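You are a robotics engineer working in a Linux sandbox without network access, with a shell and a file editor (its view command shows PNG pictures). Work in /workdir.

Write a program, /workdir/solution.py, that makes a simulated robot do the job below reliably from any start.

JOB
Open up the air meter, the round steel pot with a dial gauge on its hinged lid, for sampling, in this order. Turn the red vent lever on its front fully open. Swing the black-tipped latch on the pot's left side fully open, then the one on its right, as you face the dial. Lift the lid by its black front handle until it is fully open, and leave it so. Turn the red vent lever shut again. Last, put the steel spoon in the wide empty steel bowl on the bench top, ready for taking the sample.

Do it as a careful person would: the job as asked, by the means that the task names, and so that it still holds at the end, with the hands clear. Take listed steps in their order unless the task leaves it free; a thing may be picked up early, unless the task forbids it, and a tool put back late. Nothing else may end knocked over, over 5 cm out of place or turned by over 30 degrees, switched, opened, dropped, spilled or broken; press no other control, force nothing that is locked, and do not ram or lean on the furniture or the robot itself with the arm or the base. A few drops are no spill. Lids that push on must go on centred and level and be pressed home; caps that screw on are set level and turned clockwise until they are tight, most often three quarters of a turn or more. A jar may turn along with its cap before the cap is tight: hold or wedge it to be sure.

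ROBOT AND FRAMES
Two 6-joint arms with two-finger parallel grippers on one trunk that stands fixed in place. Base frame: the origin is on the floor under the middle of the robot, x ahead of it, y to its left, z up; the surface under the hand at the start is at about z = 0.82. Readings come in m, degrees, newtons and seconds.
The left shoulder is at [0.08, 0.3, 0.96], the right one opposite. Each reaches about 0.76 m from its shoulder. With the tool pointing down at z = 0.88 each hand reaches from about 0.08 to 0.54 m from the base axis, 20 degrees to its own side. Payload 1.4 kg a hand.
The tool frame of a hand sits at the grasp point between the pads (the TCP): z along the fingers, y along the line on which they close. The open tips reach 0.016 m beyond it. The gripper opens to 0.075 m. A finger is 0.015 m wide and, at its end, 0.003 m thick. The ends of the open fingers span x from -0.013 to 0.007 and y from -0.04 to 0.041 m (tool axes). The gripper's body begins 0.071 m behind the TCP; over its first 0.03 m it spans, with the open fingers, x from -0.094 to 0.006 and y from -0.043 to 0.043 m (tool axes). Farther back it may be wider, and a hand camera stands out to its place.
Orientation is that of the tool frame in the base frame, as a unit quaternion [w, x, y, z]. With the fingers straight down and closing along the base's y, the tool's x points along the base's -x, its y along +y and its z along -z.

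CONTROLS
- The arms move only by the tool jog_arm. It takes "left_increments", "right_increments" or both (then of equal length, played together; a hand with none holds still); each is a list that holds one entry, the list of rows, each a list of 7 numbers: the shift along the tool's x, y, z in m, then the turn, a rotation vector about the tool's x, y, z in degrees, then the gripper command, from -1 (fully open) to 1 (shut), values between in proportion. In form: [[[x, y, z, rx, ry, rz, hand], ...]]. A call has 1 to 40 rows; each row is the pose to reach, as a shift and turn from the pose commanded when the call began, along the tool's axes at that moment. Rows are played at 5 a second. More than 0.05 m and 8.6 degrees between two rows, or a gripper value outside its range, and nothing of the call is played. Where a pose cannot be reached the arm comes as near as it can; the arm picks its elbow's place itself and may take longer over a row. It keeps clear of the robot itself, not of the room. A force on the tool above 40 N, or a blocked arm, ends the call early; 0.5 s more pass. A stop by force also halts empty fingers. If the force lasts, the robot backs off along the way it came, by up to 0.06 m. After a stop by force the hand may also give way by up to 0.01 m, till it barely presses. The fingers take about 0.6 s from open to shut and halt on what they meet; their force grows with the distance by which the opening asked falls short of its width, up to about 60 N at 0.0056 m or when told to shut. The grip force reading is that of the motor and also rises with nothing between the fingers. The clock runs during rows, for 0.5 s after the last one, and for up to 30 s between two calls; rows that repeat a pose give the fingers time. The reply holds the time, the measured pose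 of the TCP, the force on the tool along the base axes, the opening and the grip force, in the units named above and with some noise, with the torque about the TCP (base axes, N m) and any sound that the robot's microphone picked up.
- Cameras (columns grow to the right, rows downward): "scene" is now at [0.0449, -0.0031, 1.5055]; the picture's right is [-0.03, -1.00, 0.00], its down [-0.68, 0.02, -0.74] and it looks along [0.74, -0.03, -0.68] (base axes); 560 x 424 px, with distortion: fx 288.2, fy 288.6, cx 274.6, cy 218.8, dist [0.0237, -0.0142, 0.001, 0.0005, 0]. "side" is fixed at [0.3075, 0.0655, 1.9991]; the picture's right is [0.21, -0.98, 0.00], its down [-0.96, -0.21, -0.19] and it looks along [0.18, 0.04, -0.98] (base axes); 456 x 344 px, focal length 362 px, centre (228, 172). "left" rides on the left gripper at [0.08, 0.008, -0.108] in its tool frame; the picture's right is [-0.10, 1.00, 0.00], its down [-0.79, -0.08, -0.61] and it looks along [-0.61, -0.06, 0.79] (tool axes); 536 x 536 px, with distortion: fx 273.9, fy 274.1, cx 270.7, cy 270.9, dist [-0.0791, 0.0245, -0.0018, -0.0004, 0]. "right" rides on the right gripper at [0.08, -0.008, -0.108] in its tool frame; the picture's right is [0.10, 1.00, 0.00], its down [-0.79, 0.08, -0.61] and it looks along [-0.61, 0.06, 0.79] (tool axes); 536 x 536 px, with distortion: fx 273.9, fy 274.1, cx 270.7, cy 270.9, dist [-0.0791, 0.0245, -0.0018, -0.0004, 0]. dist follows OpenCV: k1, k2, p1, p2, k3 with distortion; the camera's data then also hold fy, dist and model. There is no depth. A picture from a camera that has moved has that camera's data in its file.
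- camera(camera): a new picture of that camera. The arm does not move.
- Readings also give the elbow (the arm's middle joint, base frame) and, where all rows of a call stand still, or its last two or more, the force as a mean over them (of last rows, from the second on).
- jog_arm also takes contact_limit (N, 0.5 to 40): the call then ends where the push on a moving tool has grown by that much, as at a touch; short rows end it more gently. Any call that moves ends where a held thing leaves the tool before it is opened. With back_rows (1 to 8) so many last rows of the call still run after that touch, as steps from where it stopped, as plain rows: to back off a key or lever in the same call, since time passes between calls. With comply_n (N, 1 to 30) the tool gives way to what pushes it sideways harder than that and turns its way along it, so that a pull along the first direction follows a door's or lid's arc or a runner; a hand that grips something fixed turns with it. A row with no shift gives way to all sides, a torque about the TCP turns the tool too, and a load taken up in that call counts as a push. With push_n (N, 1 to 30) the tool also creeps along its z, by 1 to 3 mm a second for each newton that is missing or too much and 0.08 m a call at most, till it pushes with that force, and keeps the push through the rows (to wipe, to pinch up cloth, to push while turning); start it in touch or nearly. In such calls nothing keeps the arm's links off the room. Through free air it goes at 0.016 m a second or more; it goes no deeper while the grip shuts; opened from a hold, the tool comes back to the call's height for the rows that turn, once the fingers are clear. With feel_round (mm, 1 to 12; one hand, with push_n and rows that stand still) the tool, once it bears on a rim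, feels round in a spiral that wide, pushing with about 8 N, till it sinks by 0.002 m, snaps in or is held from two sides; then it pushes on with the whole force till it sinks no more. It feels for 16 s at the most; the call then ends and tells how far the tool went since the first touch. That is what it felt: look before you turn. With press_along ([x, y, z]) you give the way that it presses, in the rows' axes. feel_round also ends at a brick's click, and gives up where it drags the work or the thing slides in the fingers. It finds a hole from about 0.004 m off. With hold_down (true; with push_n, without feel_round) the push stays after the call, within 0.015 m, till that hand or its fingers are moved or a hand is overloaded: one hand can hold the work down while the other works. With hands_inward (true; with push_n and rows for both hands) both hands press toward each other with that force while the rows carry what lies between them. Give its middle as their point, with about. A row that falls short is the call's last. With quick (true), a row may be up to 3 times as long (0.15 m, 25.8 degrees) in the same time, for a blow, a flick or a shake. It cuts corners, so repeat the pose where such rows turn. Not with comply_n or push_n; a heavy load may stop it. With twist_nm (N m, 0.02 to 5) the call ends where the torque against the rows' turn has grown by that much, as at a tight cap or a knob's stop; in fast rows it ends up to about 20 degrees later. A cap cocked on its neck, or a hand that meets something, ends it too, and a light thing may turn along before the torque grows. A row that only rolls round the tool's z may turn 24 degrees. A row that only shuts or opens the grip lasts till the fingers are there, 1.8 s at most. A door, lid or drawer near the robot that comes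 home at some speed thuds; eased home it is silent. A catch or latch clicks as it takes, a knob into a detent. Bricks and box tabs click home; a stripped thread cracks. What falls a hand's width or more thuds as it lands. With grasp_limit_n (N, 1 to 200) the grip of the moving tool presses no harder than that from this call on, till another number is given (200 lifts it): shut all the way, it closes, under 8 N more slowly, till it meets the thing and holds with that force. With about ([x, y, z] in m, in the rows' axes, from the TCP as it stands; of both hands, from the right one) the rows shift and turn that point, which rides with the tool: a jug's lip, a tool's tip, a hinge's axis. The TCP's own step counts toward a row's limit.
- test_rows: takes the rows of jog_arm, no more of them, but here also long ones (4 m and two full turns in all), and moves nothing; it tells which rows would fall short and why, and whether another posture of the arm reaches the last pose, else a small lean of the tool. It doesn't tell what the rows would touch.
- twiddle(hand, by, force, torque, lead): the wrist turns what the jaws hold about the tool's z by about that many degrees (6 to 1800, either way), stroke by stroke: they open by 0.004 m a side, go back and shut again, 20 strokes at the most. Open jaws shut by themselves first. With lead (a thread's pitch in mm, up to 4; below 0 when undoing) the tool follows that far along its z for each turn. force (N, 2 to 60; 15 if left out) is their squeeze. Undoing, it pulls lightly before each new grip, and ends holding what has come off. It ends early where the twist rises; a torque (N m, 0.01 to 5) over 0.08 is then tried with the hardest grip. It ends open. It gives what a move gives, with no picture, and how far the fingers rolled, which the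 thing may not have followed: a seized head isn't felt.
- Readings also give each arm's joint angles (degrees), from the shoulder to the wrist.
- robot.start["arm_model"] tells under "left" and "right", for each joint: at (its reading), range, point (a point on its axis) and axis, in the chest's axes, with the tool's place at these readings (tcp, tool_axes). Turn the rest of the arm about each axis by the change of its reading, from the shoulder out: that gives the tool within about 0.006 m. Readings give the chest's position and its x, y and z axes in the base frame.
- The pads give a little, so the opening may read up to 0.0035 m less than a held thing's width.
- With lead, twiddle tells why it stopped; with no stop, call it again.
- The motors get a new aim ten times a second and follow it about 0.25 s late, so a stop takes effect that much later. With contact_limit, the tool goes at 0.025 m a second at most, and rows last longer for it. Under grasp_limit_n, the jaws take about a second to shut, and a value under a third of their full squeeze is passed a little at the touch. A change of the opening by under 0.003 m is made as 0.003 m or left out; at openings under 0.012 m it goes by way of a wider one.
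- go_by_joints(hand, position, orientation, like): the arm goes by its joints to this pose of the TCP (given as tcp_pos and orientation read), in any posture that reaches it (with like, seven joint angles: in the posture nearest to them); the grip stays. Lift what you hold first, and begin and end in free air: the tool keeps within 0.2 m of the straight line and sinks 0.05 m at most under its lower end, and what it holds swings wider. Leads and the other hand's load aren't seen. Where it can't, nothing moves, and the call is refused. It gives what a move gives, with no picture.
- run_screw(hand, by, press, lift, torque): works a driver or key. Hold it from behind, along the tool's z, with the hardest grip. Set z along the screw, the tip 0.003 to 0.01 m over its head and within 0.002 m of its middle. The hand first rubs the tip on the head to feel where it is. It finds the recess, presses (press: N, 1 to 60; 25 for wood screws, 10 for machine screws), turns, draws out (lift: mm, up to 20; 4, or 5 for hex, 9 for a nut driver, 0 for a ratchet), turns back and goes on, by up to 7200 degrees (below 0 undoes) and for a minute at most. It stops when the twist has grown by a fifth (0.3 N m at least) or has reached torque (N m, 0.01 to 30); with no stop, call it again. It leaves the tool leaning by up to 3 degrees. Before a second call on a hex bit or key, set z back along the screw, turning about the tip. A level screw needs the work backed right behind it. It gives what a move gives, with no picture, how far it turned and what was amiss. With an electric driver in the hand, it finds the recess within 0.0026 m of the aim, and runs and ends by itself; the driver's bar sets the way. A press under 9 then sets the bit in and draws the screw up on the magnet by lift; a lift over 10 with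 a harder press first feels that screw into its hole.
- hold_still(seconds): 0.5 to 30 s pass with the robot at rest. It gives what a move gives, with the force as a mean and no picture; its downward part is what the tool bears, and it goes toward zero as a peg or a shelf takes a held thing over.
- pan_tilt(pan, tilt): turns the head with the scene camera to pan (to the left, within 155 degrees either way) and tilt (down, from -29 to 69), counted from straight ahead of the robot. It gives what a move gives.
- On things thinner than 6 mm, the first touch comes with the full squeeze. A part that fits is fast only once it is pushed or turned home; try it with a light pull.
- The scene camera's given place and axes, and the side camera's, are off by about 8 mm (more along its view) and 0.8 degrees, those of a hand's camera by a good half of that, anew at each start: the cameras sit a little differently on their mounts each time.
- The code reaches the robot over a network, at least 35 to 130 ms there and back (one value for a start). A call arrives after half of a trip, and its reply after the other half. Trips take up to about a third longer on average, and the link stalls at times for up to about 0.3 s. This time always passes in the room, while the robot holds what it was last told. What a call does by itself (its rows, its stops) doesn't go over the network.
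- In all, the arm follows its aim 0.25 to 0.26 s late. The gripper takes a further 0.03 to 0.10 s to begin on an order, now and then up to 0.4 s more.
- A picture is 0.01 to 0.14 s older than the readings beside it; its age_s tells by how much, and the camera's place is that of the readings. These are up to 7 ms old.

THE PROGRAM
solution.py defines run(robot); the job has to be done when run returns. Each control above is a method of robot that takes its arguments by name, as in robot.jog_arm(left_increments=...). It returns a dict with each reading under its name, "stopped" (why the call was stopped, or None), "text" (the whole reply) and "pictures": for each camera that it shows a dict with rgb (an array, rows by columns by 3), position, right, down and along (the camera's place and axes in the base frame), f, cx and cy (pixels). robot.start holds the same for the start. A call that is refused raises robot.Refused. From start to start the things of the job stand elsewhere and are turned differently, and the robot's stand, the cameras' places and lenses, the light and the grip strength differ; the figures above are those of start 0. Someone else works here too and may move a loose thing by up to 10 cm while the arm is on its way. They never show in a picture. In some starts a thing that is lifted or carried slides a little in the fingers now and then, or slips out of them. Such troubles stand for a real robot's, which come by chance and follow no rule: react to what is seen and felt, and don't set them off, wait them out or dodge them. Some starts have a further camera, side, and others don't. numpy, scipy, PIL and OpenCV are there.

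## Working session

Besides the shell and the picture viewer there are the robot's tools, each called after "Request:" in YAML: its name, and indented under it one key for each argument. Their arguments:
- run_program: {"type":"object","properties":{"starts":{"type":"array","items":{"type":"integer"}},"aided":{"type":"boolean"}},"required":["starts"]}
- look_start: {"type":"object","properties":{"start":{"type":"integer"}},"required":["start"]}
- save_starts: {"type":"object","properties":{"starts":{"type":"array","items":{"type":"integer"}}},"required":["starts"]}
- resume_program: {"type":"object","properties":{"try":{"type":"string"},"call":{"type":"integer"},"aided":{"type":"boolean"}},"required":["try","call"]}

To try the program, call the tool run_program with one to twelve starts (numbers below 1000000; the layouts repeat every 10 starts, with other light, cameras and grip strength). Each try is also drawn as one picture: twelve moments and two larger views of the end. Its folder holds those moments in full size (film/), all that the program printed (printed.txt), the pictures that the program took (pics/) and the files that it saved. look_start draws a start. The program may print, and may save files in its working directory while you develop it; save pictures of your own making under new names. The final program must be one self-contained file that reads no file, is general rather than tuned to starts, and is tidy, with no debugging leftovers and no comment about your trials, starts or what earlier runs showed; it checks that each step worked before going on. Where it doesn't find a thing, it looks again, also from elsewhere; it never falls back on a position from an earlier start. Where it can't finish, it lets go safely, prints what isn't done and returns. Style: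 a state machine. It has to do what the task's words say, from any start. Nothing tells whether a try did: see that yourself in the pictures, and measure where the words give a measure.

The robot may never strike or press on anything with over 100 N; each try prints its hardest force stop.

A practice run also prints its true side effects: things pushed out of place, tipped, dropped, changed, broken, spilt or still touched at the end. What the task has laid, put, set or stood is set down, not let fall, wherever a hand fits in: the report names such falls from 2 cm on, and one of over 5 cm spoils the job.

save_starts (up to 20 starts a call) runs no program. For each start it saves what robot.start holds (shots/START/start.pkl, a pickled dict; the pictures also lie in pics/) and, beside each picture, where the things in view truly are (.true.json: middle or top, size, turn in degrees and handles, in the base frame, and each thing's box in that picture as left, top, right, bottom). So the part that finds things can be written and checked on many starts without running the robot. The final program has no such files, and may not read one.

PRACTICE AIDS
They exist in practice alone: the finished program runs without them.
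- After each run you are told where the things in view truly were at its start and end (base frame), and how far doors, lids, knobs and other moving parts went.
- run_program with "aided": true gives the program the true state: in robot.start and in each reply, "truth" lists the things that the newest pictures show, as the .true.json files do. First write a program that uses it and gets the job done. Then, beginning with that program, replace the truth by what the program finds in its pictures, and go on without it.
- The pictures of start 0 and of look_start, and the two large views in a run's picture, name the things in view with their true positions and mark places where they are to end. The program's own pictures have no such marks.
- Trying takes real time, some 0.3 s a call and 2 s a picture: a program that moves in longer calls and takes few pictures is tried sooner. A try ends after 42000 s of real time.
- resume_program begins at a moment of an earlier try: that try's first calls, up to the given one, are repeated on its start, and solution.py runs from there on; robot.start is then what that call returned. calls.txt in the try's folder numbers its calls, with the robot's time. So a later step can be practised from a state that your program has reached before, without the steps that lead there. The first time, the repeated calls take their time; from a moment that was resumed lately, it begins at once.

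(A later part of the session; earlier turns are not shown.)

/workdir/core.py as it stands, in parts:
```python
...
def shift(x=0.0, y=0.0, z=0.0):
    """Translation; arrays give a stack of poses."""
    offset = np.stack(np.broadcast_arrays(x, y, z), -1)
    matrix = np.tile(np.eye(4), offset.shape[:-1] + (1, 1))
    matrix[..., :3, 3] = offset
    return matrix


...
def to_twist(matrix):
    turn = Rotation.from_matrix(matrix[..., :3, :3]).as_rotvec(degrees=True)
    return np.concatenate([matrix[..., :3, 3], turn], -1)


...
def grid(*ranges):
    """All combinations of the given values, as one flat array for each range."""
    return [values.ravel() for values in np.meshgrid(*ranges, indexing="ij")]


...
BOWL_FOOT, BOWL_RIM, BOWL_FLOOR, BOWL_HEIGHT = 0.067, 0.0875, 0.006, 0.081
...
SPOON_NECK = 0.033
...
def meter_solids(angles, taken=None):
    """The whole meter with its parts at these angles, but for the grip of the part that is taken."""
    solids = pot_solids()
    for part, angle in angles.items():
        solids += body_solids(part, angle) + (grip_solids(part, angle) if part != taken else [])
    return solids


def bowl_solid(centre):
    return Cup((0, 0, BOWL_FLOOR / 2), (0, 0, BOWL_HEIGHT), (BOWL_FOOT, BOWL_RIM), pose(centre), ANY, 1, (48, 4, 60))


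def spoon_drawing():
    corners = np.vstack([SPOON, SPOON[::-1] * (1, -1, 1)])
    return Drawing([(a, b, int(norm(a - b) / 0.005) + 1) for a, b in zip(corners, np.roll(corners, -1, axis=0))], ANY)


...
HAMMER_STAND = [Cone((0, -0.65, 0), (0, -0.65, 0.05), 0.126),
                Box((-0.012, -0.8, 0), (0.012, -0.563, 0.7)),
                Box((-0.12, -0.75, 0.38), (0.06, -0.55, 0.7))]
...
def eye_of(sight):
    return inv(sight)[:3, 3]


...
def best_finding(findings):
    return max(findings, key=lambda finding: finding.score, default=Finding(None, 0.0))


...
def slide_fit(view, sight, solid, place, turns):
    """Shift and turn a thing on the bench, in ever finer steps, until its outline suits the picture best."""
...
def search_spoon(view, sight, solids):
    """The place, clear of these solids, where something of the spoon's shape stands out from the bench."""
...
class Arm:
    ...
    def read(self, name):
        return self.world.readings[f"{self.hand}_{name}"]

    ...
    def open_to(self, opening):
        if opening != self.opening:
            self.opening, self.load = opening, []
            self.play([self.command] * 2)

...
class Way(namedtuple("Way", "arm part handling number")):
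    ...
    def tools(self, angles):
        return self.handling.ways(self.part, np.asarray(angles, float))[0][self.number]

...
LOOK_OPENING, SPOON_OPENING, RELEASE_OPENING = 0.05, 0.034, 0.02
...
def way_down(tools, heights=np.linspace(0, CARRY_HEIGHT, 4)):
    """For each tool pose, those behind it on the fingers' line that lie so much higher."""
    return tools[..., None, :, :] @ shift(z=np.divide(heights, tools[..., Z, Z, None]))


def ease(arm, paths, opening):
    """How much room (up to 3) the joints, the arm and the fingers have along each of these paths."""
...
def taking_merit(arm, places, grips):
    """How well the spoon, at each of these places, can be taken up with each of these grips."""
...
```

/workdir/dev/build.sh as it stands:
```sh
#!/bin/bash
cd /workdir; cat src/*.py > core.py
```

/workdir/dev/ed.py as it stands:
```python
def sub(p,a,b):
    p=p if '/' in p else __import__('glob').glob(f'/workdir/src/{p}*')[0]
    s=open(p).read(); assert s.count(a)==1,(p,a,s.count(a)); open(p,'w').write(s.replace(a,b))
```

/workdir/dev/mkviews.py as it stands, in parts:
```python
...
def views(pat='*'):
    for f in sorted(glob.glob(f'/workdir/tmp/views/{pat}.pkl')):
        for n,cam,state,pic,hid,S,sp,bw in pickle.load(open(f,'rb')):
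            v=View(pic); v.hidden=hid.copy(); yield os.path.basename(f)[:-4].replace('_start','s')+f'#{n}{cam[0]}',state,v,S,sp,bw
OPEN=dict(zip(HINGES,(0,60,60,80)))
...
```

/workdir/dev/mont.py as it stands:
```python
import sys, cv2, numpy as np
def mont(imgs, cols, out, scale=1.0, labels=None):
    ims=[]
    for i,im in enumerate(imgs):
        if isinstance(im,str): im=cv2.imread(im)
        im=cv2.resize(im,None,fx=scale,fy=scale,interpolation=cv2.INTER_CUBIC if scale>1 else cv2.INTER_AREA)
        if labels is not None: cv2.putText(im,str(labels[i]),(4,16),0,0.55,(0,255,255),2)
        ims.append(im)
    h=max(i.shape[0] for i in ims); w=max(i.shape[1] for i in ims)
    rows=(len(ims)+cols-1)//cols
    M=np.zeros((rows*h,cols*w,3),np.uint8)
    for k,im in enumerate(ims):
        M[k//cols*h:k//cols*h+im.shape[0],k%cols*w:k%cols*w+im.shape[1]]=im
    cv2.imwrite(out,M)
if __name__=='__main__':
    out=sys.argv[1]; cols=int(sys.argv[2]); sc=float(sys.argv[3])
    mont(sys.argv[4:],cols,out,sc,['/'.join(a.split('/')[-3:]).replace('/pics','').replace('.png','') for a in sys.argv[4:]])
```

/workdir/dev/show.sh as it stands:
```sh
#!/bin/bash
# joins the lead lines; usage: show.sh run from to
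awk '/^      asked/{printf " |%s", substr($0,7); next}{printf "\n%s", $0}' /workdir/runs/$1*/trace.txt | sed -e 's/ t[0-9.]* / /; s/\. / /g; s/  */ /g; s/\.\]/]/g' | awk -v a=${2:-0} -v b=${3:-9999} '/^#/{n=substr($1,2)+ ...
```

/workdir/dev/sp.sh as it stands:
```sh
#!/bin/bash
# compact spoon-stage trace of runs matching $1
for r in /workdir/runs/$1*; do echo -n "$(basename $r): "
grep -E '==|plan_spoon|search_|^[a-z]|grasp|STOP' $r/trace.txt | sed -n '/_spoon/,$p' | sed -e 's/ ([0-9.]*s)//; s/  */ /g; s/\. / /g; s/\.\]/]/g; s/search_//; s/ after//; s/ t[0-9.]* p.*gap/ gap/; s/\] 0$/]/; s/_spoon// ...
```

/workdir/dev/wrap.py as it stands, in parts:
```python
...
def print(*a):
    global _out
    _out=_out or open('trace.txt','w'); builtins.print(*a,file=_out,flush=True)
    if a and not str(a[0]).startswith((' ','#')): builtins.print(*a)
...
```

```bash
cd /workdir && cat dev/t_spoonviews.py dev/t_spoonbench.py dev/mkviews.py dev/t_cover.py dev/t_grip.py; ls dev; ls runs | tail -30
```

```text
from mkviews import *
import mont
ims=[];lab=[]
want=sys.argv[2].split(',')
for name,state,v,S,sp,bw in views(sys.argv[1]):
    if not any(name.endswith(w) for w in want): continue
    f=search_spoon(v,S,[*meter_solids(OPEN),*HAMMER_STAND,bowl_solid(bw)])
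    im=np.uint8(v.rgb)[...,::-1].copy(); im[v.hidden>0]=im[v.hidden>0]*0.6+np.array([0,0,60])
    pts=v.project(apply(S@f.place,np.vstack([SPOON,SPOON[::-1]*(1,-1,1)])))
    cv2.polylines(im,[np.int32(pts)],True,(0,255,0),1)
    ims.append(im); lab.append(f'{name} {f.score:.2f}')
    m=bench_marks(v,S); ims.append(cv2.resize(np.uint8(np.dstack([m]*3)*255)[::-1,::-1],None,fx=.9,fy=.9)); lab.append('')
mont.mont(ims[::2]+ims[1::2],len(ims)//2,'/workdir/tmp/m.png',1.0,lab[::2]+lab[1::2])
M=cv2.imread('/workdir/tmp/m.png'); cv2.imwrite('/workdir/tmp/m.png',M[:536+220])
from mkviews import *
import multiprocessing as mp
def truths(run):
    t=open(f'/workdir/runs/{run}/trace.txt').read(); out=[]; last=None
    for l in t.split('\n'):
        m=re.search(r'search_spoon \S+ \[ *(\S+) +(\S+?) *\] (\S+)',l)
        if m: last=shift(float(m[1])/1e3,float(m[2])/1e3)@spin(Z,float(m[3]))
        if ' grasp ' in l and last is not None: out.append(last)
    return out
def one(f):
    run=os.path.basename(f)[:-4]; T=truths(run); out=[]
    for name,state,v,S,sp,bw in views(run):
        if state.startswith('lay'): continue
        L=[]; core.best_finding=lambda fs:list(fs); core.print=lambda s:L.append([float(x) for x in s.split()[2:]])
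        fs=core.search_spoon(v,S,[*meter_solids(OPEN),*HAMMER_STAND,bowl_solid(bw)])
        for fi,l in zip(fs,L):
            d=[(norm((fi.place-t)[:2,3]),abs(to_twist(inv(t)@fi.place)[5])) for t in T+[sp]]
            kind='T' if any(a<.015 and b<10 for a,b in d) else 'near' if any(a<.12 for a,b in d) else 'F'
            rows=np.vstack(list(spoon_drawing().outline(np.zeros(3)))); shown=v.shows(v.trace(S@fi.place,rows)[0]).mean()
            e=eye_of(S@fi.place)
            out.append((name,state,kind,fi.score,l,shown,fi.place,e))
    return out
if __name__=='__main__':
    with mp.Pool(2) as p: R=sum(p.map(one,sorted(glob.glob(f'/workdir/tmp/views/{sys.argv[1]}.pkl'))),[])
    pickle.dump(R,open('../tmp/sb.pkl','wb'))
    best={}
    for r in R:
        k=(r[0],r[2]=='T')
        if k not in best or r[3]>best[k][3]: best[k]=r
    f=lambda r:f'{r[0]} {r[1][:4]} {r[2]} {r[3]:.2f} {r[4]} sh{r[5]:.2f} el{r[7][2]/norm(r[7]):.2f} {(r[6][:2,3]*1000).round()}'
    T=sorted([r for k,r in best.items() if k[1]],key=lambda r:r[3]); print(len(T),'true; median',T[len(T)//2][3]); print('\n'.join(map(f,T[:int(sys.argv[2])])))
    F=sorted([r for k,r in best.items() if not k[1] and r[3]>best.get((k[0],True),[0]*4)[3]-.03],key=lambda r:-r[3]); print(len(F),'false winners'); print('\n'.join(map(f,F[:int(sys.argv[2])])))
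"""collects all spoon-stage views of runs into tmp/views/RUN.pkl: (n, cam, state, picture, hidden, sight, true spoon, true bowl, held)"""
from mkscene import *
import re
core.print=lambda *a:None
os.makedirs('../tmp/views',exist_ok=True)
def collect(run):
    snaps=sorted(glob.glob(run+'/snap_*'),key=lambda p:(int(p[:-4].split('_')[-1]),os.path.getmtime(p))); out=[]
    s=int(run.split('start')[1]); B=inv(truth_of(s)['bench']); T=dict(truth_of(s))
    first=next(k for k,p in enumerate(snaps) if 'spoon' in p or 'bowl' in p); snaps=snaps[first:]; ns=[int(p[:-4].split('_')[-1]) for p in snaps]
    job,r,log=snap(snaps[-1]); w=job.world
    for n,(name,kw,d) in enumerate(log,1):
        if isinstance(d,str): continue
        for t in d.get('truth') or []: T[t['name']]=t
        if name!='camera': w.readings=d; continue
        if n<=ns[0]: continue
        state=os.path.basename([p for p,k in zip(snaps,ns) if k<n][-1])[5:].rsplit('_',1)[0]
        r.camera=lambda **k:d; cam=kw['camera']
        if cam=='scene':
            v=w.scene_view(); g=inv(v.pose)@w.calibration.bench(); S=refind_meter(v,w.angles,'lid',g,(.012,1.0))[0].sight
        else: v,S=w.arms[cam].view()
        sp=T['sampling spoon']; out.append((n,cam,state,d['pictures'][cam],v.hidden,S,B@shift(*sp['centre'])@shift(z=-.009)@spin(Z,sp['yaw']),apply(B,[*T['weighing bowl']['centre'][:2],.82])))
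    pickle.dump(out,open(f'../tmp/views/{os.path.basename(run)}.pkl','wb'))
def views(pat='*'):
    for f in sorted(glob.glob(f'/workdir/tmp/views/{pat}.pkl')):
        for n,cam,state,pic,hid,S,sp,bw in pickle.load(open(f,'rb')):
            v=View(pic); v.hidden=hid.copy(); yield os.path.basename(f)[:-4].replace('_start','s')+f'#{n}{cam[0]}',state,v,S,sp,bw
OPEN=dict(zip(HINGES,(0,60,60,80)))
if __name__=='__main__':
    for pat in sys.argv[1:]:
        for run in glob.glob(f'../runs/{pat}*'): collect(run)
from t_grip import *
def short(job,turns=0):
    w=job.world
    try: m,arm,g,pl=plan_spoon(job.arms,turns<4)
    except Setback as e: return 'NONE'
    o=f"{m:.1f} {arm.hand[0]} {gname(g)}"
    if pl is None:
        tool,m=best_release(arm,g); R=tool@inv(g); q=arm.postures(tool)
        return o+f" | sl {np.degrees(np.arcsin(-R[2,0])):.0f} ro {np.degrees(np.arctan2(R[2,1],R[2,2])):.0f} a{arm.clearance(q,w.solids_and_bowl()+[BENCH])*1000:.0f} sp{arm.slack(q):.0f}"
    o+=f" TURN {to_twist(inv(w.spoon)@pl)[5]:.0f} > "; w.spoon=pl; return o+short(job,turns+1)
def ok(w):
    return spoon_room(w.spoon,w.solids_and_bowl())>0.0 and apply(w.spoon,SPOON[3:])[:,0].min()>BENCH_FRONT-.0 and norm(w.spoon[:2,3]-w.bowl[:2])>0.09 and distance(w.solids(),w.bowl[None])[0]>BOWL_FOOT+.01 and w.bowl[0]>BENCH_FRONT+.07
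mode,seed,n=sys.argv[1],int(sys.argv[2]),int(sys.argv[3]); rng=np.random.default_rng(seed)
for i in range(n):
    s=int(rng.choice(eval(sys.argv[4]))); job=setup(s); w=job.world; sp,bw=w.spoon,w.bowl
    while 1:
        w.spoon,w.bowl=sp,bw
        if mode=='new':
            w.spoon=shift(rng.uniform(-.13,-.04),rng.uniform(-.26,-.18))@spin(Z,rng.uniform(0,360)); w.bowl=np.array([rng.uniform(-.095,0),rng.uniform(-.45,-.385),0])
        else:
            d=apply(spin(Z,rng.uniform(0,360)),[rng.uniform(.04,.1),0,0])
            if mode=='spoon': w.spoon=pose(d)@sp@spin(Z,rng.uniform(-20,20))
            else: w.bowl=bw+d
        if ok(w): break
    far=min(norm((apply(w.calibration.bench(),w.bowl)-b)[:2]) for b in ARM_BASES.values())
    print(s,(w.spoon[:2,3]*1000).round(),'%.0f'%to_twist(w.spoon)[5],(w.bowl[:2]*1000).round(),'%.3f'%far,short(job),flush=True)
from fake import *
def setup(s):
    r=Fake(s); job=Job(r); T=truth_of(s); B=T['bench']; w=job.world; w.calibration.state[:4]=(*B[:3,3],to_twist(B)[5]); B=inv(B)
    for a in job.arms: a.fold_up(); a.mount=a.mount._replace(score=1)
    w.angles=dict(zip(HINGES,(0,60,60,80)))
    for a in job.arms: job.working=a; job.park()
    sp=T['sampling spoon']; w.spoon=B@shift(*sp['centre'][:2],.82)@spin(Z,sp['yaw']); w.bowl=apply(B,[*T['weighing bowl']['centre'][:2],.82]); return job
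def gname(g):
    z=-g[:3,2]; p=g[:3,3]+z*(0.008-g[2,3])/z[2]
    return 's%.0f lean%.0f tilt%.0f f%d'%(p[0]*1000,np.degrees(np.arctan2(-z[1],z[2])),np.degrees(np.arcsin(z[0])),g[0,0]>0)
def tell(job,turns=0):
    w=job.world; t=time.time()
    try: m,arm,g,pl=plan_spoon(job.arms,turns<4)
    except Setback as e: return 'NONE'
    o=f"{m:.1f} {arm.hand[0]} {gname(g)} take {taking_merit(arm,w.spoon,g[None])[0]:.1f} {arm.postures(w.spoon@g).round()} {time.time()-t:.0f}s"
    if pl is None:
        tool,m=best_release(arm,g); R=tool@inv(g); return o+f" | {m:.1f} slope {np.degrees(np.arcsin(-R[2,0])):.0f} roll {np.degrees(np.arctan2(R[2,1],R[2,2])):.0f} h {R[2,3]*1000:.0f} {arm.postures(tool).round()}"
    o+=f" TURN {to_twist(inv(w.spoon)@pl)[5]:.0f} to {pl[:2,3]} {arm.postures(pl@g).round()}\n     "; w.spoon=pl; return o+tell(job,turns+1)
if __name__=='__main__':
    for s in map(int,sys.argv[1:]): print(s,tell(setup(s)))
__pycache__
ba.py
build.sh
crop.py
d1.py
d10.py
d2.py
d3.py
d4.py
d5.py
d6.py
d7.py
d8.py
d9.py
dump.py
ed.py
ends.py
explore.py
explore2.py
explore3.py
fake.py
final.sh
fit0.py
grip_fit.py
k0.py
kin.py
mkscene.py
mkviews.py
mont.py
mt.sh
rb.py
replay.py
res.sh
show.sh
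sol_dev.py
sp.sh
stiff.py
t_cover.py
t_edge.py
t_grip.py
t_inbowl.py
t_loose.py
t_meter.py
t_rect.py
t_spoonbench.py
t_spoonviews.py
t_views.py
tab.py
top.py
util.py
vis.py
wrap.py
013_start27
013_start28
013_start29
014_start23
014_start28
014_start29
015_start23
016_start28
017_start28
018_start30
018_start31
018_start32
018_start33
018_start34
018_start35
018_start36
018_start37
018_start38
018_start39
019_start33
019_start34
019_start43
020_start42
020_start44
020_start45
020_start46
020_start48
020_start49
020_start53
021_start53
```

```bash
cd /workdir && dev/sp.sh 020_start53 | head -70; cd dev && python t_spoonviews.py '020_start53' "$(python - <<'E'
import pickle
print(','.join(f'#{n}{c[0]}' for n,c,st,*_ in pickle.load(open('/workdir/tmp/views/020_start53.pkl','rb')) if st.startswith('take'))[:24].rstrip(','))
E
)"
```

```text
020_start53:  == find 150; bowl 0.78 [-99 -444]; spoon 0.45 [-39 -174] 173; == inspect_bowl 153; bowl 0.81 [-94 -446]; == take 155; plan 3.0 left s8 lean-12 tilt45 f1 [-79 -174] 143; bowl 0.21 [-151 -51]; spoon 0.56 [-41 -182] 177; bowl 0.00 None; spoon 0.42 [-53 -176] 174;#165 grasp l gap0.0/12 STOP stopped in row 1 (left hand): the held thing left the tool; the commanded pose is now the measured one ; == recover 165; == find 172; bowl 0.77 [-93 -440]; spoon 0.58 [-5 -181] -150; == inspect_bowl 175; bowl 0.81 [-95 -447]; == take 177; == recover 177; == find 180; bowl 0.76 [-92 -446]; spoon 0.34 [-3 -191] 35; bowl 0.82 [-95 -446]; spoon 0.09 [-160 -398] 52; bowl 0.81 [-99 -442]; spoon 0.48 [-7 -172] -146; == inspect_bowl 187; bowl 0.82 [-95 -446]; == take 189; == recover 189; == find 192; bowl 0.36 [244 -521]; bowl 0.28 [193 259]; bowl 0.77 [-101 -444]; spoon 0.47 [-3 -175] -155; == inspect_bowl 199; bowl 0.82 [-95 -447]; == take 201; ==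 recover 201; == find 204; bowl 0.78 [-95 -440]; spoon 0.60 [-7 -182] -150; == inspect_bowl 206; bowl 0.82 [-94 -447]; == take 208; == recover 208; == find 211; bowl 0.74 [-91 -447]; spoon 0.34 [-3 -189] 35; bowl 0.82 [-95 -446]; spoon 0.21 [188 -411] 125; bowl 0.79 [-99 -443]; spoon 0.51 [-9 -174] -146; == inspect_bowl 218; bowl 0.83 [-95 -447]; == take 220; == recover 220; == find 223; bowl 0.68 [-94 -434]; spoon 0.45 [-6 -175] -154; == inspect_bowl 225; bowl 0.81 [-95 -446]; == take 227; == recover 227; == find 230; bowl 0.29 [181 260]; bowl 0.78 [-100 -441]; spoon 0.43 [-3 -176] -155; == inspect_bowl 235; bowl 0.81 [-94 -448]; == take 237; == recover 237; == find 240; bowl 0.75 [-93 -442]; spoon 0.58 [-6 -182] -150; == inspect_bowl 242; bowl 0.83 [-95 -446]; == take 244; == recover 244; == find 247; bowl 0.74 [-92 -447]; spoon 0.33 [-3 -190] 35; bowl 0.79 [-95 -446]; spoon 0.18 [196 -423] -47; bowl 0.81 [-100 -442]; spoon 0.49 [-11 -172] -147; == inspect_bowl 254; bowl 0.82 [-95 -448]; == take 256; == recover 256; == find 259; bowl 0.67 [-95 -433]; spoon 0.44 [-6 -173] -155; == inspect_bowl 261; bowl 0.81 [-95 -446]; == take 263; == recover 263; == find 266; bowl 0.31 [193 256]; bowl 0.78 [-98 -444]; spoon 0.45 [-6 -176] -154; == inspect_bowl 271; bowl 0.81 [-94 -447]; == take 273; == recover 273; == find 276; bowl 0.78 [-94 -441]; spoon 0.57 [-5 -181] -150; == inspect_bowl 278; bowl 0.83 [-94 -447]; == take 280; == recover 280; == find 283; bowl 0.74 [-91 -447]; spoon 0.34 [-4 -190] 35; bowl 0.82 [-96 -446]; spoon 0.18 [202 -445] -45; bowl 0.81 [-99 -441]; spoon 0.45 [-9 -172] -144; == inspect_bowl 290; bowl 0.82 [-94 -446]; == take 292; == recover 292; == find 295; bowl 0.72 [-93 -435]; spoon 0.44 [-12 -171] -154; == inspect_bowl 297; bowl 0.82 [-94 -447]; == take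 299; == recover 299;
```

View /workdir/tmp/m.png

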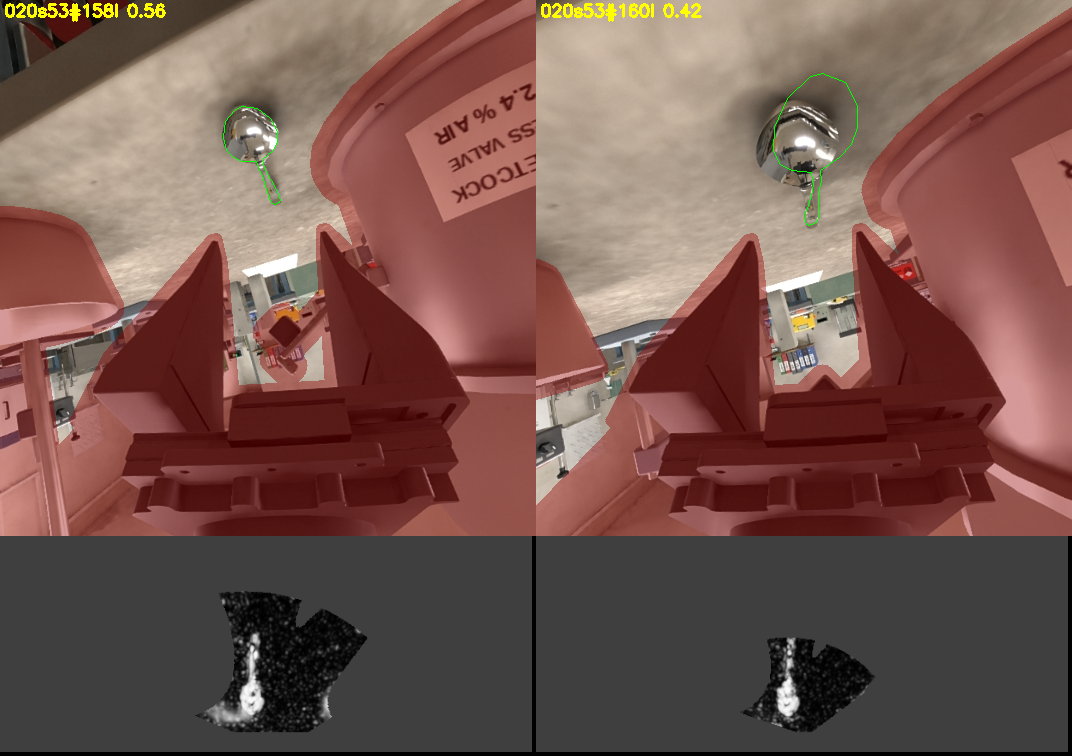

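```bash
cd /workdir/dev && cat > t_close.py <<'E'
from mkviews import *
import multiprocessing as mp
def one(f):
    run=os.path.basename(f)[:-4]; out=[]; prev=None; pn=-9
    for name,state,v,S,sp,bw in views(run):
        if not state.startswith('take') or name[-1]=='s': continue
        n=int(name.split('#')[1][:-1])
        L=[]; core.print=lambda s:L.append([float(x) for x in s.split()[2:]])
        f=core.search_spoon(v,S,[*meter_solids(OPEN),*HAMMER_STAND,bowl_solid(bw)])
        if f.score<.3: continue
        al=max(L,key=sum)[1]
        e=eye_of(S@f.place); o=f'{name} el{e[2]/norm(e):.2f} d{norm(e)*1000:.0f} sc{f.score:.2f} al{al:.2f}'
        rel=lambda p:(to_twist(inv(f.place)@p)[[0,1,5]]*(1000,1000,1)).round().astype(int)
        g=best_finding(slide_fit(v,S,spoon_drawing(),f.place@shift(dx),np.linspace(-5,5,9)) for dx in (-.012,0,.012))
        o+=f' wide {g.score:.2f} {rel(g.place)}'
        if n-pn<=3:
            g=slide_fit(v,S,spoon_drawing(),prev,np.linspace(-5,5,9))
            o+=f' | first {rel(prev)} seeded {g.score:.2f} {rel(g.place)}'
        out.append(o); prev,pn=f.place,n
    return out
if __name__=='__main__':
    with mp.Pool(2) as p: print('\n'.join(sum(p.map(one,sorted(glob.glob(f'/workdir/tmp/views/{sys.argv[1]}.pkl'))),[])))
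E
./build.sh; time python t_close.py '*' | grep '|'
```

```text
010s2#172r el0.56 d236 sc0.64 al0.63 wide 0.63 [0 0 0] | first [-3  2 -1] seeded 0.61 [0 0 0]
012s0#171r el0.98 d190 sc0.61 al0.57 wide 0.57 [0 0 0] | first [-5  1  2] seeded 0.55 [0 0 0]
012s3#161l el0.53 d207 sc0.54 al0.50 wide 0.51 [0 0 0] | first [2 2 0] seeded 0.52 [0 0 0]
012s3#176l el0.66 d187 sc0.67 al0.63 wide 0.63 [0 0 0] | first [7 1 0] seeded 0.63 [1 1 0]
012s3#197l el0.69 d182 sc0.67 al0.63 wide 0.64 [0 0 0] | first [2 1 0] seeded 0.63 [-1  0  0]
012s3#225l el0.67 d186 sc0.64 al0.60 wide 0.60 [1 0 0] | first [5 1 1] seeded 0.60 [1 0 1]
012s3#245l el0.68 d183 sc0.66 al0.61 wide 0.61 [0 0 1] | first [-1  0  0] seeded 0.61 [3 0 0]
012s3#269l el0.67 d187 sc0.68 al0.62 wide 0.62 [0 0 0] | first [ 4  0 -1] seeded 0.62 [-1  1  0]
012s4#168l el0.63 d179 sc0.58 al0.57 wide 0.57 [0 0 0] | first [-2  1  1] seeded 0.57 [0 1 0]
012s6#166r el0.75 d205 sc0.56 al0.51 wide 0.51 [0 0 0] | first [ 1 -1  2] seeded 0.52 [1 1 1]
014s23#162l el0.52 d204 sc0.51 al0.46 wide 0.46 [0 0 0] | first [-1  0  0] seeded 0.46 [0 0 0]
014s23#177l el0.66 d187 sc0.59 al0.52 wide 0.52 [0 0 0] | first [6 1 1] seeded 0.52 [0 0 0]
014s28#170r el0.76 d234 sc0.40 al0.44 wide 0.44 [0 0 0] | first [ 30 -65   3] seeded 0.05 [ 36 -71   7]
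014s28#184r el0.63 d214 sc0.53 al0.49 wide 0.51 [-4  5  2] | first [-1 -3  1] seeded 0.49 [1 0 0]
014s29#168r el0.76 d256 sc0.53 al0.45 wide 0.45 [-4  0  0] | first [-9  6  3] seeded 0.45 [-1  0  0]
014s29#170r el0.69 d208 sc0.53 al0.48 wide 0.48 [0 0 0] | first [-1 -3 -3] seeded 0.48 [-1  1  1]
018s30#167r el0.97 d201 sc0.62 al0.61 wide 0.61 [ 1 -2 -1] | first [-3 -6 -2] seeded 0.61 [0 0 0]
018s30#192r el0.98 d197 sc0.69 al0.64 wide 0.66 [1 6 2] | first [-5  2 -1] seeded 0.64 [0 0 0]
018s31#177r el0.79 d201 sc0.59 al0.55 wide 0.55 [0 0 0] | first [2 0 1] seeded 0.55 [0 0 0]
018s32#171r el0.57 d223 sc0.62 al0.60 wide 0.59 [0 0 0] | first [0 2 0] seeded 0.58 [-1  0  0]
018s33#164l el0.52 d201 sc0.53 al0.49 wide 0.50 [1 0 0] | first [1 0 0] seeded 0.50 [2 0 0]
018s33#179l el0.68 d179 sc0.60 al0.53 wide 0.53 [-1  0  0] | first [ 4 -1  0] seeded 0.52 [ 0  0 -1]
018s33#216l el0.69 d178 sc0.59 al0.56 wide 0.57 [ 1  0 -1] | first [1 0 0] seeded 0.55 [0 0 1]
018s34#162l el0.63 d184 sc0.58 al0.55 wide 0.55 [-1  0  1] | first [-1  0  0] seeded 0.56 [0 0 0]
018s35#174r el0.89 d199 sc0.53 al0.54 wide 0.55 [0 0 0] | first [0 1 0] seeded 0.54 [0 0 0]
018s36#168r el0.75 d194 sc0.53 al0.50 wide 0.50 [-1  0  0] | first [2 0 4] seeded 0.50 [-1  0  0]
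018s37#169r el0.70 d209 sc0.61 al0.52 wide 0.51 [0 0 0] | first [ 0 -1  1] seeded 0.52 [1 0 0]
018s38#168r el0.87 d197 sc0.58 al0.56 wide 0.56 [0 0 0] | first [ 2 -2  0] seeded 0.57 [0 0 0]
018s39#167r el0.76 d261 sc0.50 al0.41 wide 0.41 [0 0 0] | first [-8  0  1] seeded 0.40 [1 0 0]
018s39#169r el0.69 d212 sc0.54 al0.50 wide 0.50 [0 0 0] | first [ 2  0 -1] seeded 0.50 [4 0 0]
018s39#194r el0.69 d203 sc0.46 al0.44 wide 0.44 [0 0 0] | first [-1  2  0] seeded 0.44 [0 0 0]
020s42#168r el0.54 d221 sc0.59 al0.56 wide 0.56 [0 0 0] | first [-3  3  0] seeded 0.55 [0 0 0]
020s44#165l el0.63 d191 sc0.57 al0.57 wide 0.57 [0 0 0] | first [-4 -1  1] seeded 0.57 [0 0 0]
020s45#170r el0.86 d197 sc0.53 al0.53 wide 0.54 [0 0 0] | first [ 3 -2 -4] seeded 0.54 [-1  0 -1]
020s46#173r el0.77 d202 sc0.59 al0.57 wide 0.58 [0 0 0] | first [-2  0  2] seeded 0.57 [0 0 0]
020s48#168r el0.87 d201 sc0.61 al0.60 wide 0.60 [3 1 1] | first [ 4 -2  1] seeded 0.60 [2 1 0]
020s49#163r el0.78 d249 sc0.54 al0.53 wide 0.53 [-1  0  0] | first [ 5 -6 -5] seeded 0.54 [-3  0  0]
020s49#165r el0.64 d227 sc0.50 al0.54 wide 0.57 [11 -1  0] | first [16 73 -6] seeded 0.11 [ 8 69  1]
020s49#168r el0.89 d246 sc0.62 al0.61 wide 0.61 [0 0 0] | first [-1 13 -1] seeded 0.60 [2 1 0]
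020s49#170r el0.85 d197 sc0.55 al0.55 wide 0.56 [-3  0 -1] | first [-3  1  0] seeded 0.54 [0 0 0]
020s53#160l el0.44 d191 sc0.42 al0.32 wide 0.34 [-9  5  3] | first [-12   5   3] seeded 0.35 [-8  5  4]
real	2m6.720s
user	3m50.646s
sys	0m2.161s
```

```bash
cd /workdir && dev/show.sh 020_start53 155 168; dev/show.sh 021_start53 155 180; ls runs/021_start53 runs/021_start53/pics | head -40
```

```text
#155 view 
 search_bowl 0.81 [ -94 -446] 0 (0.2s)
 == take_spoon after 155
 plan_spoon 3.0 left s8 lean-12 tilt45 f1 [ -79 -174] 143 (22.2s)
#156 open_to l p[-198 -335 212] e[-2 5 3] r[-0 -0 -0] F[-1 1 0] gap49.8/0 
#157 travel l p[-159 -183 113] e[1 -2 -4] r[0 1 -1] F[4 -4 0] gap49.8/0 
#158 view 
 search_bowl 0.21 [-151 -51] 0 (0.2s) |asked s 0.59 0.53 |asked s 0.50 0.40 |asked s 0.49 0.54 |asked s 0.33 0.30
 search_spoon 0.56 [ -41 -182] 177 (2.6s)
#159 glide l p[-104 -190 63] e[-1 -1 3] r[0 0 -1] F[-9 5 -0] gap49.8/0 
#160 view 
 search_bowl 0.00 None (0.0s) |asked s 0.53 0.32 |asked s 0.46 0.32 |asked s 0.41 0.33 |asked s 0.31 0.21
 search_spoon 0.42 [ -53 -176] 174 (2.5s)
#161 open_to l p[-103 -190 63] e[-1 -1 3] r[-0 -0 -0] F[-3 3 0] gap33.8/0 
#162 glide l p[-90 -179 43] e[1 -2 6] r[-0 -1 0] F[4 -4 0] gap33.8/0 
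#163 settle l p[-92 -175 35] e[-1 -1 4] r[-0 -0 0] F[2 -2 0] gap33.8/0 
#164 touch_down l p[-64 -176 23] e[15 -8 33] r[-2 -5 1] F[-6 4 5] gap33.8/0 
#165 grasp l p[-64 -175 17] e[15 -7 27] r[-2 -5 0] F[-1 -0 0] gap0.0/12 STOP stopped in row 1 (left hand): the held thing left the tool; the commanded pose is now the measured one 
Setback in take_spoon: the spoon is not in the fingers
 == recover after 165
#166 relax l p[-64 -175 17] e[-0 -0 -0] r[-0 0 0] F[-1 -1 -0] gap0.0/10 
#167 open_to l p[-63 -172 18] e[1 3 1] r[1 -0 0] F[0 -1 2] gap19.8/0 
#168 glide l p[-156 -181 112] e[3 -1 -4] r[-0 1 -0] F[5 -3 0] gap20.0/0 
runs/021_start53:
calls.txt
film
film.png
pics
printed.txt
solution.py

runs/021_start53/pics:
191_left.json
191_left.png
195_left.json
195_left.png
197_left.json
197_left.png
200_left.json
200_left.pngawk: fatal: cannot open file `/workdir/runs/021_start53*/trace.txt' for reading: No such file or directory
```

```bash
cd /workdir/dev && (time python t_cover.py spoon 1 24 '[3,4]' > ../tmp/cov_a.txt) 2>&1 | grep real & cd /workdir/dev && (time python t_cover.py new 1 24 '[3,4]' > ../tmp/cov_b.txt) 2>&1 | grep real; wait; cat /workdir/tmp/cov_a.txt; echo; cat /workdir/tmp/cov_b.txt
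```

```text
real	5m17.245s
Still running in the background as job /tmp/bash_jobs.1000/953859aa5a25 (pid 6437).
```

```bash
cat /workdir/tmp/cov_a.txt; echo; cat /workdir/tmp/cov_b.txt
```

```text
3 [   2. -197.] -166 [ -93. -445.] 0.705 NONE
4 [ -78. -330.] -180 [ -45. -447.] 0.741 2.3 l s-14 lean25 tilt36 f1 TURN 45 > 3.4 l s-14 lean25 tilt14 f1 | sl 61 ro 15 a15 sp24
3 [ -67. -119.] 161 [ -93. -445.] 0.705 2.0 l s-14 lean-40 tilt27 f1 | sl 49 ro 30 a16 sp30
4 [ -79. -315.] -174 [ -45. -447.] 0.741 2.6 l s-14 lean25 tilt27 f1 | sl 55 ro -15 a8 sp20
3 [  37. -202.] 178 [ -93. -445.] 0.705 NONE
4 [ -88. -209.] -154 [ -45. -447.] 0.741 3.1 l s-14 lean12 tilt27 f1 | sl 55 ro -30 a7 sp20
3 [ -10. -256.] -173 [ -93. -445.] 0.705 1.8 l s8 lean12 tilt45 f1 TURN -15 > 3.5 l s10 lean0 tilt36 f1 TURN -45 > 4.6 l s-14 lean-12 tilt27 f1 | sl 49 ro -0 a13 sp30
4 [ -48. -176.] 175 [ -45. -447.] 0.741 2.3 l s9 lean-12 tilt36 f1 TURN -75 > 3.7 l s-32 lean-12 tilt27 f1 | sl 61 ro -0 a15 sp24
3 [  12. -255.] -169 [ -93. -445.] 0.705 NONE
3 [ -11. -274.] 162 [ -93. -445.] 0.705 2.1 l s8 lean-12 tilt45 f1 TURN -30 > 4.6 l s-14 lean-12 tilt27 f1 | sl 49 ro -0 a13 sp30
3 [   7. -223.] 180 [ -93. -445.] 0.705 NONE
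3 [  35. -170.] -167 [ -93. -445.] 0.705 NONE
4 [ -19. -311.] 177 [ -45. -447.] 0.741 1.1 l s7 lean25 tilt45 f1 TURN -0 > 2.7 l s10 lean0 tilt36 f1 TURN -60 > 3.6 l s-32 lean-12 tilt27 f1 | sl 61 ro -0 a15 sp24
4 [ -73. -310.] -160 [ -45. -447.] 0.741 2.7 l s-14 lean25 tilt27 f1 | sl 55 ro -15 a8 sp20
3 [ -22. -227.] 171 [ -93. -445.] 0.705 2.4 l s8 lean0 tilt45 f1 TURN -60 > 4.4 l s-14 lean-12 tilt27 f1 | sl 49 ro -0 a13 sp30
3 [ -77. -158.] 166 [ -93. -445.] 0.705 3.8 l s11 lean-12 tilt27 f1 TURN -60 > 4.7 l s-14 lean-12 tilt14 f1 | sl 61 ro 0 a29 sp37
4 [ -18. -210.] -178 [ -45. -447.] 0.741 1.6 l s8 lean0 tilt45 f1 TURN -60 > 3.8 l s-32 lean-12 tilt27 f1 | sl 61 ro -0 a15 sp24
3 [ -57. -261.] 173 [ -93. -445.] 0.705 3.4 l s10 lean0 tilt36 f1 TURN -45 > 4.6 l s-14 lean-12 tilt27 f1 | sl 49 ro -0 a13 sp30
4 [ -77. -203.] 170 [ -45. -447.] 0.741 2.9 l s11 lean0 tilt27 f1 TURN -60 > 3.7 l s-32 lean-12 tilt27 f1 | sl 61 ro -0 a15 sp24
4 [ -83. -172.] -165 [ -45. -447.] 0.741 2.8 l s11 lean0 tilt27 f1 TURN -90 > 3.7 l s-32 lean-12 tilt27 f1 | sl 61 ro -0 a15 sp24
4 [ -57. -341.] -169 [ -45. -447.] 0.741 2.1 l s-14 lean40 tilt27 f1 | sl 55 ro -30 a9 sp20
3 [  26. -223.] 176 [ -93. -445.] 0.705 NONE
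4 [ -71. -329.] 173 [ -45. -447.] 0.741 1.9 l s-14 lean25 tilt36 f1 TURN 60 > 3.3 l s-14 lean25 tilt14 f1 | sl 61 ro 15 a15 sp24
3 [  18. -196.] 168 [ -93. -445.] 0.705 NONE

3 [ -44. -248.] -18 [ -65. -422.] 0.709 4.1 l s-61 lean0 tilt-45 f0 | sl 37 ro -75 a42 sp16
4 [ -56. -227.] -162 [ -92. -401.] 0.675 3.6 l s10 lean25 tilt27 f1 TURN 30 > 4.8 l s-14 lean25 tilt14 f1 | sl 49 ro 0 a23 sp34
4 [-100. -197.] 109 [ -52. -441.] 0.732 4.0 l s-32 lean-12 tilt27 f1 | sl 61 ro -0 a15 sp29
4 [ -94. -244.] 94 [ -24. -432.] 0.746 3.2 l s-14 lean-25 tilt14 f1 | sl 61 ro -15 a15 sp21
3 [ -60. -211.] -30 [ -91. -416.] 0.686 4.2 l s-39 lean0 tilt-45 f0 | sl 31 ro 60 a29 sp18
3 [ -89. -255.] -129 [ -14. -411.] 0.740 3.5 l s-14 lean25 tilt14 f1 | sl 61 ro 15 a15 sp25
4 [ -54. -219.] -176 [ -23. -440.] 0.752 2.0 l s10 lean0 tilt36 f1 TURN -60 > 3.0 l s-32 lean-12 tilt27 f1 | sl 61 ro -0 a15 sp17
3 [ -56. -205.] -77 [ -77. -398.] 0.684 3.3 l s-16 lean25 tilt-14 f0 TURN 15 > 4.1 l s-39 lean0 tilt-45 f0 | sl 31 ro -60 a29 sp20
3 [-123. -192.] -50 [ -12. -419.] 0.747 2.5 l s-60 lean0 tilt-36 f0 | sl 31 ro -75 a33 sp12
3 [-105. -259.] -128 [ -27. -396.] 0.720 4.4 l s-14 lean25 tilt14 f1 | sl 61 ro 0 a24 sp32
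4 [-111. -209.] -70 [  -3. -440.] 0.767 1.8 l s-16 lean12 tilt-27 f0 TURN 60 > 2.4 l s-37 lean-12 tilt-14 f0 TURN 45 > 3.1 l s-54 lean-12 tilt-14 f1 | sl 37 ro -75 a26 sp26
3 [ -87. -188.] 152 [ -39. -448.] 0.746 2.8 l s-14 lean-12 tilt27 f1 TURN -30 > 3.5 l s-32 lean-12 tilt27 f1 | sl 61 ro -0 a15 sp21
3 [ -47. -194.] -41 [ -32. -434.] 0.741 2.8 l s-61 lean12 tilt-45 f0 | sl 37 ro 75 a42 sp14
4 [ -61. -243.] -61 [ -89. -396.] 0.674 3.9 l s-39 lean12 tilt-45 f0 | sl 31 ro 45 a31 sp19
3 [ -96. -235.] -111 [ -78. -424.] 0.701 4.2 l s-13 lean25 tilt0 f1 | sl 61 ro 30 a24 sp36
3 [ -96. -202.] -125 [ -54. -394.] 0.698 4.6 l s-14 lean25 tilt14 f1 | sl 55 ro 0 a23 sp33
3 [ -57. -233.] -164 [ -76. -385.] 0.676 3.2 l s9 lean12 tilt36 f1 | sl 31 ro -15 a9 sp34
4 [-108. -239.] 26 [ -71. -400.] 0.690 4.1 l s-33 lean0 tilt-27 f1 | sl 37 ro -75 a25 sp35
3 [ -97. -251.] 73 [ -68. -430.] 0.712 4.4 l s-14 lean-25 tilt14 f1 | sl 61 ro -0 a24 sp36
4 [-102. -214.] -10 [ -21. -399.] 0.726 3.6 l s-61 lean0 tilt-45 f0 | sl 37 ro -75 a42 sp8
4 [ -86. -243.] 48 [ -47. -399.] 0.707 4.0 l s-13 lean-25 tilt0 f1 | sl 61 ro -30 a24 sp34
4 [ -94. -236.] -55 [ -83. -402.] 0.682 4.0 l s-39 lean0 tilt-45 f0 | sl 31 ro -60 a29 sp19
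4 [ -74. -205.] -172 [ -66. -424.] 0.710 3.5 l s-14 lean12 tilt27 f1 | sl 49 ro 0 a13 sp27
3 [ -45. -244.] -4 [ -23. -427.] 0.743 2.9 l s-38 lean-12 tilt-27 f0 TURN 45 > 3.6 l s-55 lean-12 tilt-27 f1 | sl 37 ro -75 a42 sp33
```

```bash
cd /workdir && PYTHONPATH=dev python - <<'E'
from ed import sub
sub('i_','''LOOK_OPENING, SPOON_OPENING, RELEASE_OPENING = 0.05, 0.034, 0.02
SPOON_WIDTHS = (0.001, 0.015)
CARRY_HEIGHT, TURN_HEIGHT = BOWL_HEIGHT + 0.02, 0.015
''','''HANDLE_OPENING, HEAD_OPENING, LOOK_OPENING, RELEASE_OPENING = 0.034, 0.064, 0.05, 0.02
PLAY = 0.019  # the fingers shut by at least this much before they meet the spoon
CARRY_HEIGHT, LOOK_HEIGHT, HOVER_HEIGHT, TURN_HEIGHT = BOWL_HEIGHT + 0.02, 0.05, 0.022, 0.015
''')
sub('i_','''    along, lean, tilt, flip = grid((-0.055, -0.035, -0.015, 0.012), (-40''','''    along, lean, tilt, flip = grid((-0.055, -0.035, -0.015, 0.012, 0.06), (-40''')
sub('i_','''def spoon_rests():''','''def opening_for(grips):
    """How wide the fingers have to be open as they come to each of these grips."""
    return np.where(grips[..., X, 3] > SPOON_NECK, HEAD_OPENING, HANDLE_OPENING)[()]


def spoon_rests():''')
sub('i_','''def way_down(tools, heights=np.linspace(0, CARRY_HEIGHT, 4)):
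    """For each tool pose, those behind it on the fingers' line that lie so much higher."""
    return tools[..., None, :, :] @ shift(z=np.divide(heights, tools[..., Z, Z, None]))
''','''def way_down(tools, heights=(0, HOVER_HEIGHT, LOOK_HEIGHT, 0.075, CARRY_HEIGHT)):
    """For each tool pose, those that lie so much higher: at first straight above it, then back along the fingers."""
    upright = np.minimum(heights, HOVER_HEIGHT)
    return shift(z=upright) @ tools[..., None, :, :] @ shift(z=(heights - upright) / tools[..., Z, Z, None])
''')
sub('i_','ease(arm, paths, SPOON_WIDTHS[1]) - 3','ease(arm, paths, opening_for(grip) - PLAY) - 3')
sub('i_','''    rests, awkward = spoon_rests()
    paths = np.stack([shift(z=CARRY''','''    if opening_for(grip) == HEAD_OPENING:
        return None, -np.inf
    rests, awkward = spoon_rests()
    paths = np.stack([shift(z=CARRY''')
sub('i_','''def taking_merit(arm, places, grips):
    """How well the spoon, at each of these places, can be taken up with each of these grips."""
    paths = way_down(places[..., None, :, :] @ grips)
    merit = ease(arm, paths, SPOON_OPENING)
''','''def taking_merit(arm, place, grips):
    """How well the spoon at this place can be taken up with each of these grips."""
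    paths, openings, merit = way_down(place @ grips), opening_for(grips), np.zeros(len(grips))
    for opening in np.unique(openings):
        merit[openings == opening] = ease(arm, paths[openings == opening], opening)
''')
sub('i_','''        if merit[move, grip] + ease(arm, moves[None, move] @ grips[grip], SPOON_WIDTHS[1])[0] > -np.inf:
''','''        on_the_way = ease(arm, moves[None, move] @ grips[grip], opening_for(grips[grip]) - PLAY)[0]
        if merit[move, grip] + on_the_way > -np.inf:
''')
sub('j_','((0.045, LOOK_OPENING), (0.022, SPOON_OPENING))','((LOOK_HEIGHT, LOOK_OPENING), (HOVER_HEIGHT, opening_for(grip)))')
sub('j_','SPOON_WIDTHS[0] < arm.read("finger_gap") < SPOON_WIDTHS[1]','0.001 < arm.read("finger_gap") < opening_for(self.plan.grip) - PLAY')
sub('j_','arm.open_to(SPOON_OPENING)','arm.open_to(opening_for(grip))')
E
dev/build.sh; grep -n 'SPOON_WIDTHS\|SPOON_OPENING' core.py dev/t_grip.py dev/t_cover.py dev/fake.py; cd dev; (python t_cover.py spoon 1 24 '[3,4]' > ../tmp/cov_a2.txt) & (cd /workdir/dev; python t_grip.py 0 1 2 3 4 5 6 7 8 9); wait; cat /workdir/tmp/cov_a2.txt
```

```text
0 5.4 r s-33 lean12 tilt-14 f1 take 2.9 [  36.   41.   87.   38.  -12. -100.] 1s | 2.7 slope 31 roll 15 h 49 [ 10.  31.  87.  31.   2. -53.]
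1 5.0 r s12 lean-25 tilt14 f1 take 2.9 [ 26.  40.  87.  30. -17.  97.] 1s | 2.6 slope 31 roll 15 h 49 [ -1.  14. 124.  -5.  -1.  12.]
2 5.5 r s-38 lean0 tilt-27 f0 take 3.0 [ 20.  30. 102.  22.  -4.   8.] 1s | 2.7 slope 31 roll -30 h 51 [ -4.  32.  88.  34.  -6. -95.]
3 2.9 l s8 lean-12 tilt45 f1 take 2.6 [ 12.  51.  73.  18.  28. -14.] 27s TURN -45 to [-0.085 -0.182] [19. 38. 99. -2. -8. 25.]
     4.5 l s-14 lean-12 tilt27 f1 take 2.9 [15. 53. 63. 35.  1. 22.] 1s | 1.8 slope 49 roll -0 h 72 [ -2.  61.  62. -20.  -2.   8.]
4 2.5 l s-14 lean25 tilt27 f1 take 2.4 [ 16.  56.  61.  27.  -2. -43.] 26s | 0.5 slope 55 roll -15 h 81 [ -0.  68.  52. -22.   6.  -6.]
5 5.5 r s-13 lean-12 tilt0 f1 take 2.8 [ 9. 33. 96. 40.  6. 60.] 1s | 2.8 slope 31 roll -0 h 47 [-16.  28.  95.  24.  -4.  25.]
6 5.4 r s12 lean12 tilt14 f1 take 3.0 [ 40.  45.  76.  41.  -1. -38.] 1s | 2.8 slope 31 roll -0 h 47 [ 11.  20. 118.  -4.   2. -16.]
7 5.6 r s-37 lean12 tilt-14 f0 take 2.9 [27. 39. 85. 39. -7. 64.] 1s | 2.9 slope 31 roll 0 h 47 [-4. 26. 96. 47. 18. 92.]
8 5.4 r s14 lean12 tilt0 f1 take 2.9 [ 20.  39.  86.  47.  -9. -43.] 0s | 2.8 slope 31 roll -0 h 47 [-10.  22. 107.  18.   2. -22.]
9 4.9 r s-37 lean0 tilt-14 f0 take 2.2 [ 24.  37.  87.  49.  12. -59.] 2s | 2.7 slope 31 roll 15 h 49 [ -4.  24. 100.  42.  17.  94.]
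Still running in the background as job /tmp/bash_jobs.1000/ebeea5fd88ad (pid 6512).
```

```bash
cat /workdir/tmp/cov_a2.txt
```

```text
3 [   2. -197.] -166 [ -93. -445.] 0.705 1.7 l s58 lean0 tilt45 f1 TURN -60 > 4.3 l s-14 lean-12 tilt27 f1 | sl 49 ro -0 a13 sp30
4 [ -78. -330.] -180 [ -45. -447.] 0.741 2.0 l s-14 lean40 tilt27 f1 | sl 55 ro -30 a9 sp20
3 [ -67. -119.] 161 [ -93. -445.] 0.705 1.7 l s-14 lean-40 tilt27 f1 | sl 49 ro 30 a16 sp30
4 [ -79. -315.] -174 [ -45. -447.] 0.741 2.3 l s-14 lean25 tilt27 f1 | sl 55 ro -15 a8 sp20
3 [  37. -202.] 178 [ -93. -445.] 0.705 NONE
4 [ -88. -209.] -154 [ -45. -447.] 0.741 2.8 l s-14 lean12 tilt27 f1 | sl 55 ro -30 a7 sp20
3 [ -10. -256.] -173 [ -93. -445.] 0.705 2.3 l s58 lean0 tilt45 f1 TURN -60 > 4.6 l s-14 lean-12 tilt27 f1 | sl 49 ro -0 a13 sp30
4 [ -48. -176.] 175 [ -45. -447.] 0.741 1.9 l s8 lean-12 tilt45 f1 TURN -75 > 3.7 l s-32 lean-12 tilt27 f1 | sl 61 ro -0 a15 sp24
3 [  12. -255.] -169 [ -93. -445.] 0.705 0.6 l s58 lean12 tilt45 f1 TURN -30 > 3.7 l s10 lean0 tilt36 f1 TURN -45 > 4.6 l s-14 lean-12 tilt27 f1 | sl 49 ro -0 a13 sp30
3 [ -11. -274.] 162 [ -93. -445.] 0.705 2.4 l s58 lean0 tilt45 f1 TURN -30 > 4.6 l s-14 lean-12 tilt27 f1 | sl 49 ro -0 a13 sp30
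3 [   7. -223.] 180 [ -93. -445.] 0.705 1.6 l s58 lean0 tilt45 f1 TURN -45 > 4.0 l s-14 lean-25 tilt27 f1 | sl 49 ro 15 a15 sp30
3 [  35. -170.] -167 [ -93. -445.] 0.705 NONE
4 [ -19. -311.] 177 [ -45. -447.] 0.741 0.9 l s7 lean25 tilt45 f1 TURN -0 > 2.4 l s10 lean0 tilt36 f1 TURN -60 > 3.4 l s-32 lean-12 tilt27 f1 | sl 61 ro -0 a15 sp24
4 [ -73. -310.] -160 [ -45. -447.] 0.741 2.5 l s-14 lean25 tilt27 f1 | sl 55 ro -15 a8 sp20
3 [ -22. -227.] 171 [ -93. -445.] 0.705 2.2 l s59 lean-12 tilt36 f1 TURN -60 > 4.5 l s-14 lean-12 tilt27 f1 | sl 49 ro -0 a13 sp30
3 [ -77. -158.] 166 [ -93. -445.] 0.705 3.7 l s11 lean-12 tilt27 f1 TURN -60 > 4.5 l s-14 lean-12 tilt27 f1 | sl 49 ro -0 a13 sp30
4 [ -18. -210.] -178 [ -45. -447.] 0.741 1.3 l s59 lean0 tilt36 f1 TURN -60 > 3.8 l s-32 lean-12 tilt27 f1 | sl 61 ro -0 a15 sp24
3 [ -57. -261.] 173 [ -93. -445.] 0.705 3.2 l s8 lean-12 tilt45 f1 TURN -45 > 4.6 l s-14 lean-12 tilt27 f1 | sl 49 ro -0 a13 sp30
4 [ -77. -203.] 170 [ -45. -447.] 0.741 2.9 l s11 lean0 tilt27 f1 TURN -60 > 3.7 l s-32 lean-12 tilt27 f1 | sl 61 ro -0 a15 sp24
4 [ -83. -172.] -165 [ -45. -447.] 0.741 2.8 l s-14 lean0 tilt36 f1 TURN -90 > 3.7 l s-32 lean-12 tilt27 f1 | sl 61 ro -0 a15 sp24
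4 [ -57. -341.] -169 [ -45. -447.] 0.741 1.8 l s-14 lean40 tilt27 f1 | sl 55 ro -30 a9 sp20
3 [  26. -223.] 176 [ -93. -445.] 0.705 NONE
4 [ -71. -329.] 173 [ -45. -447.] 0.741 1.7 l s9 lean25 tilt36 f1 TURN 30 > 2.8 l s-14 lean25 tilt27 f1 | sl 55 ro -15 a8 sp20
3 [  18. -196.] 168 [ -93. -445.] 0.705 NONE
```

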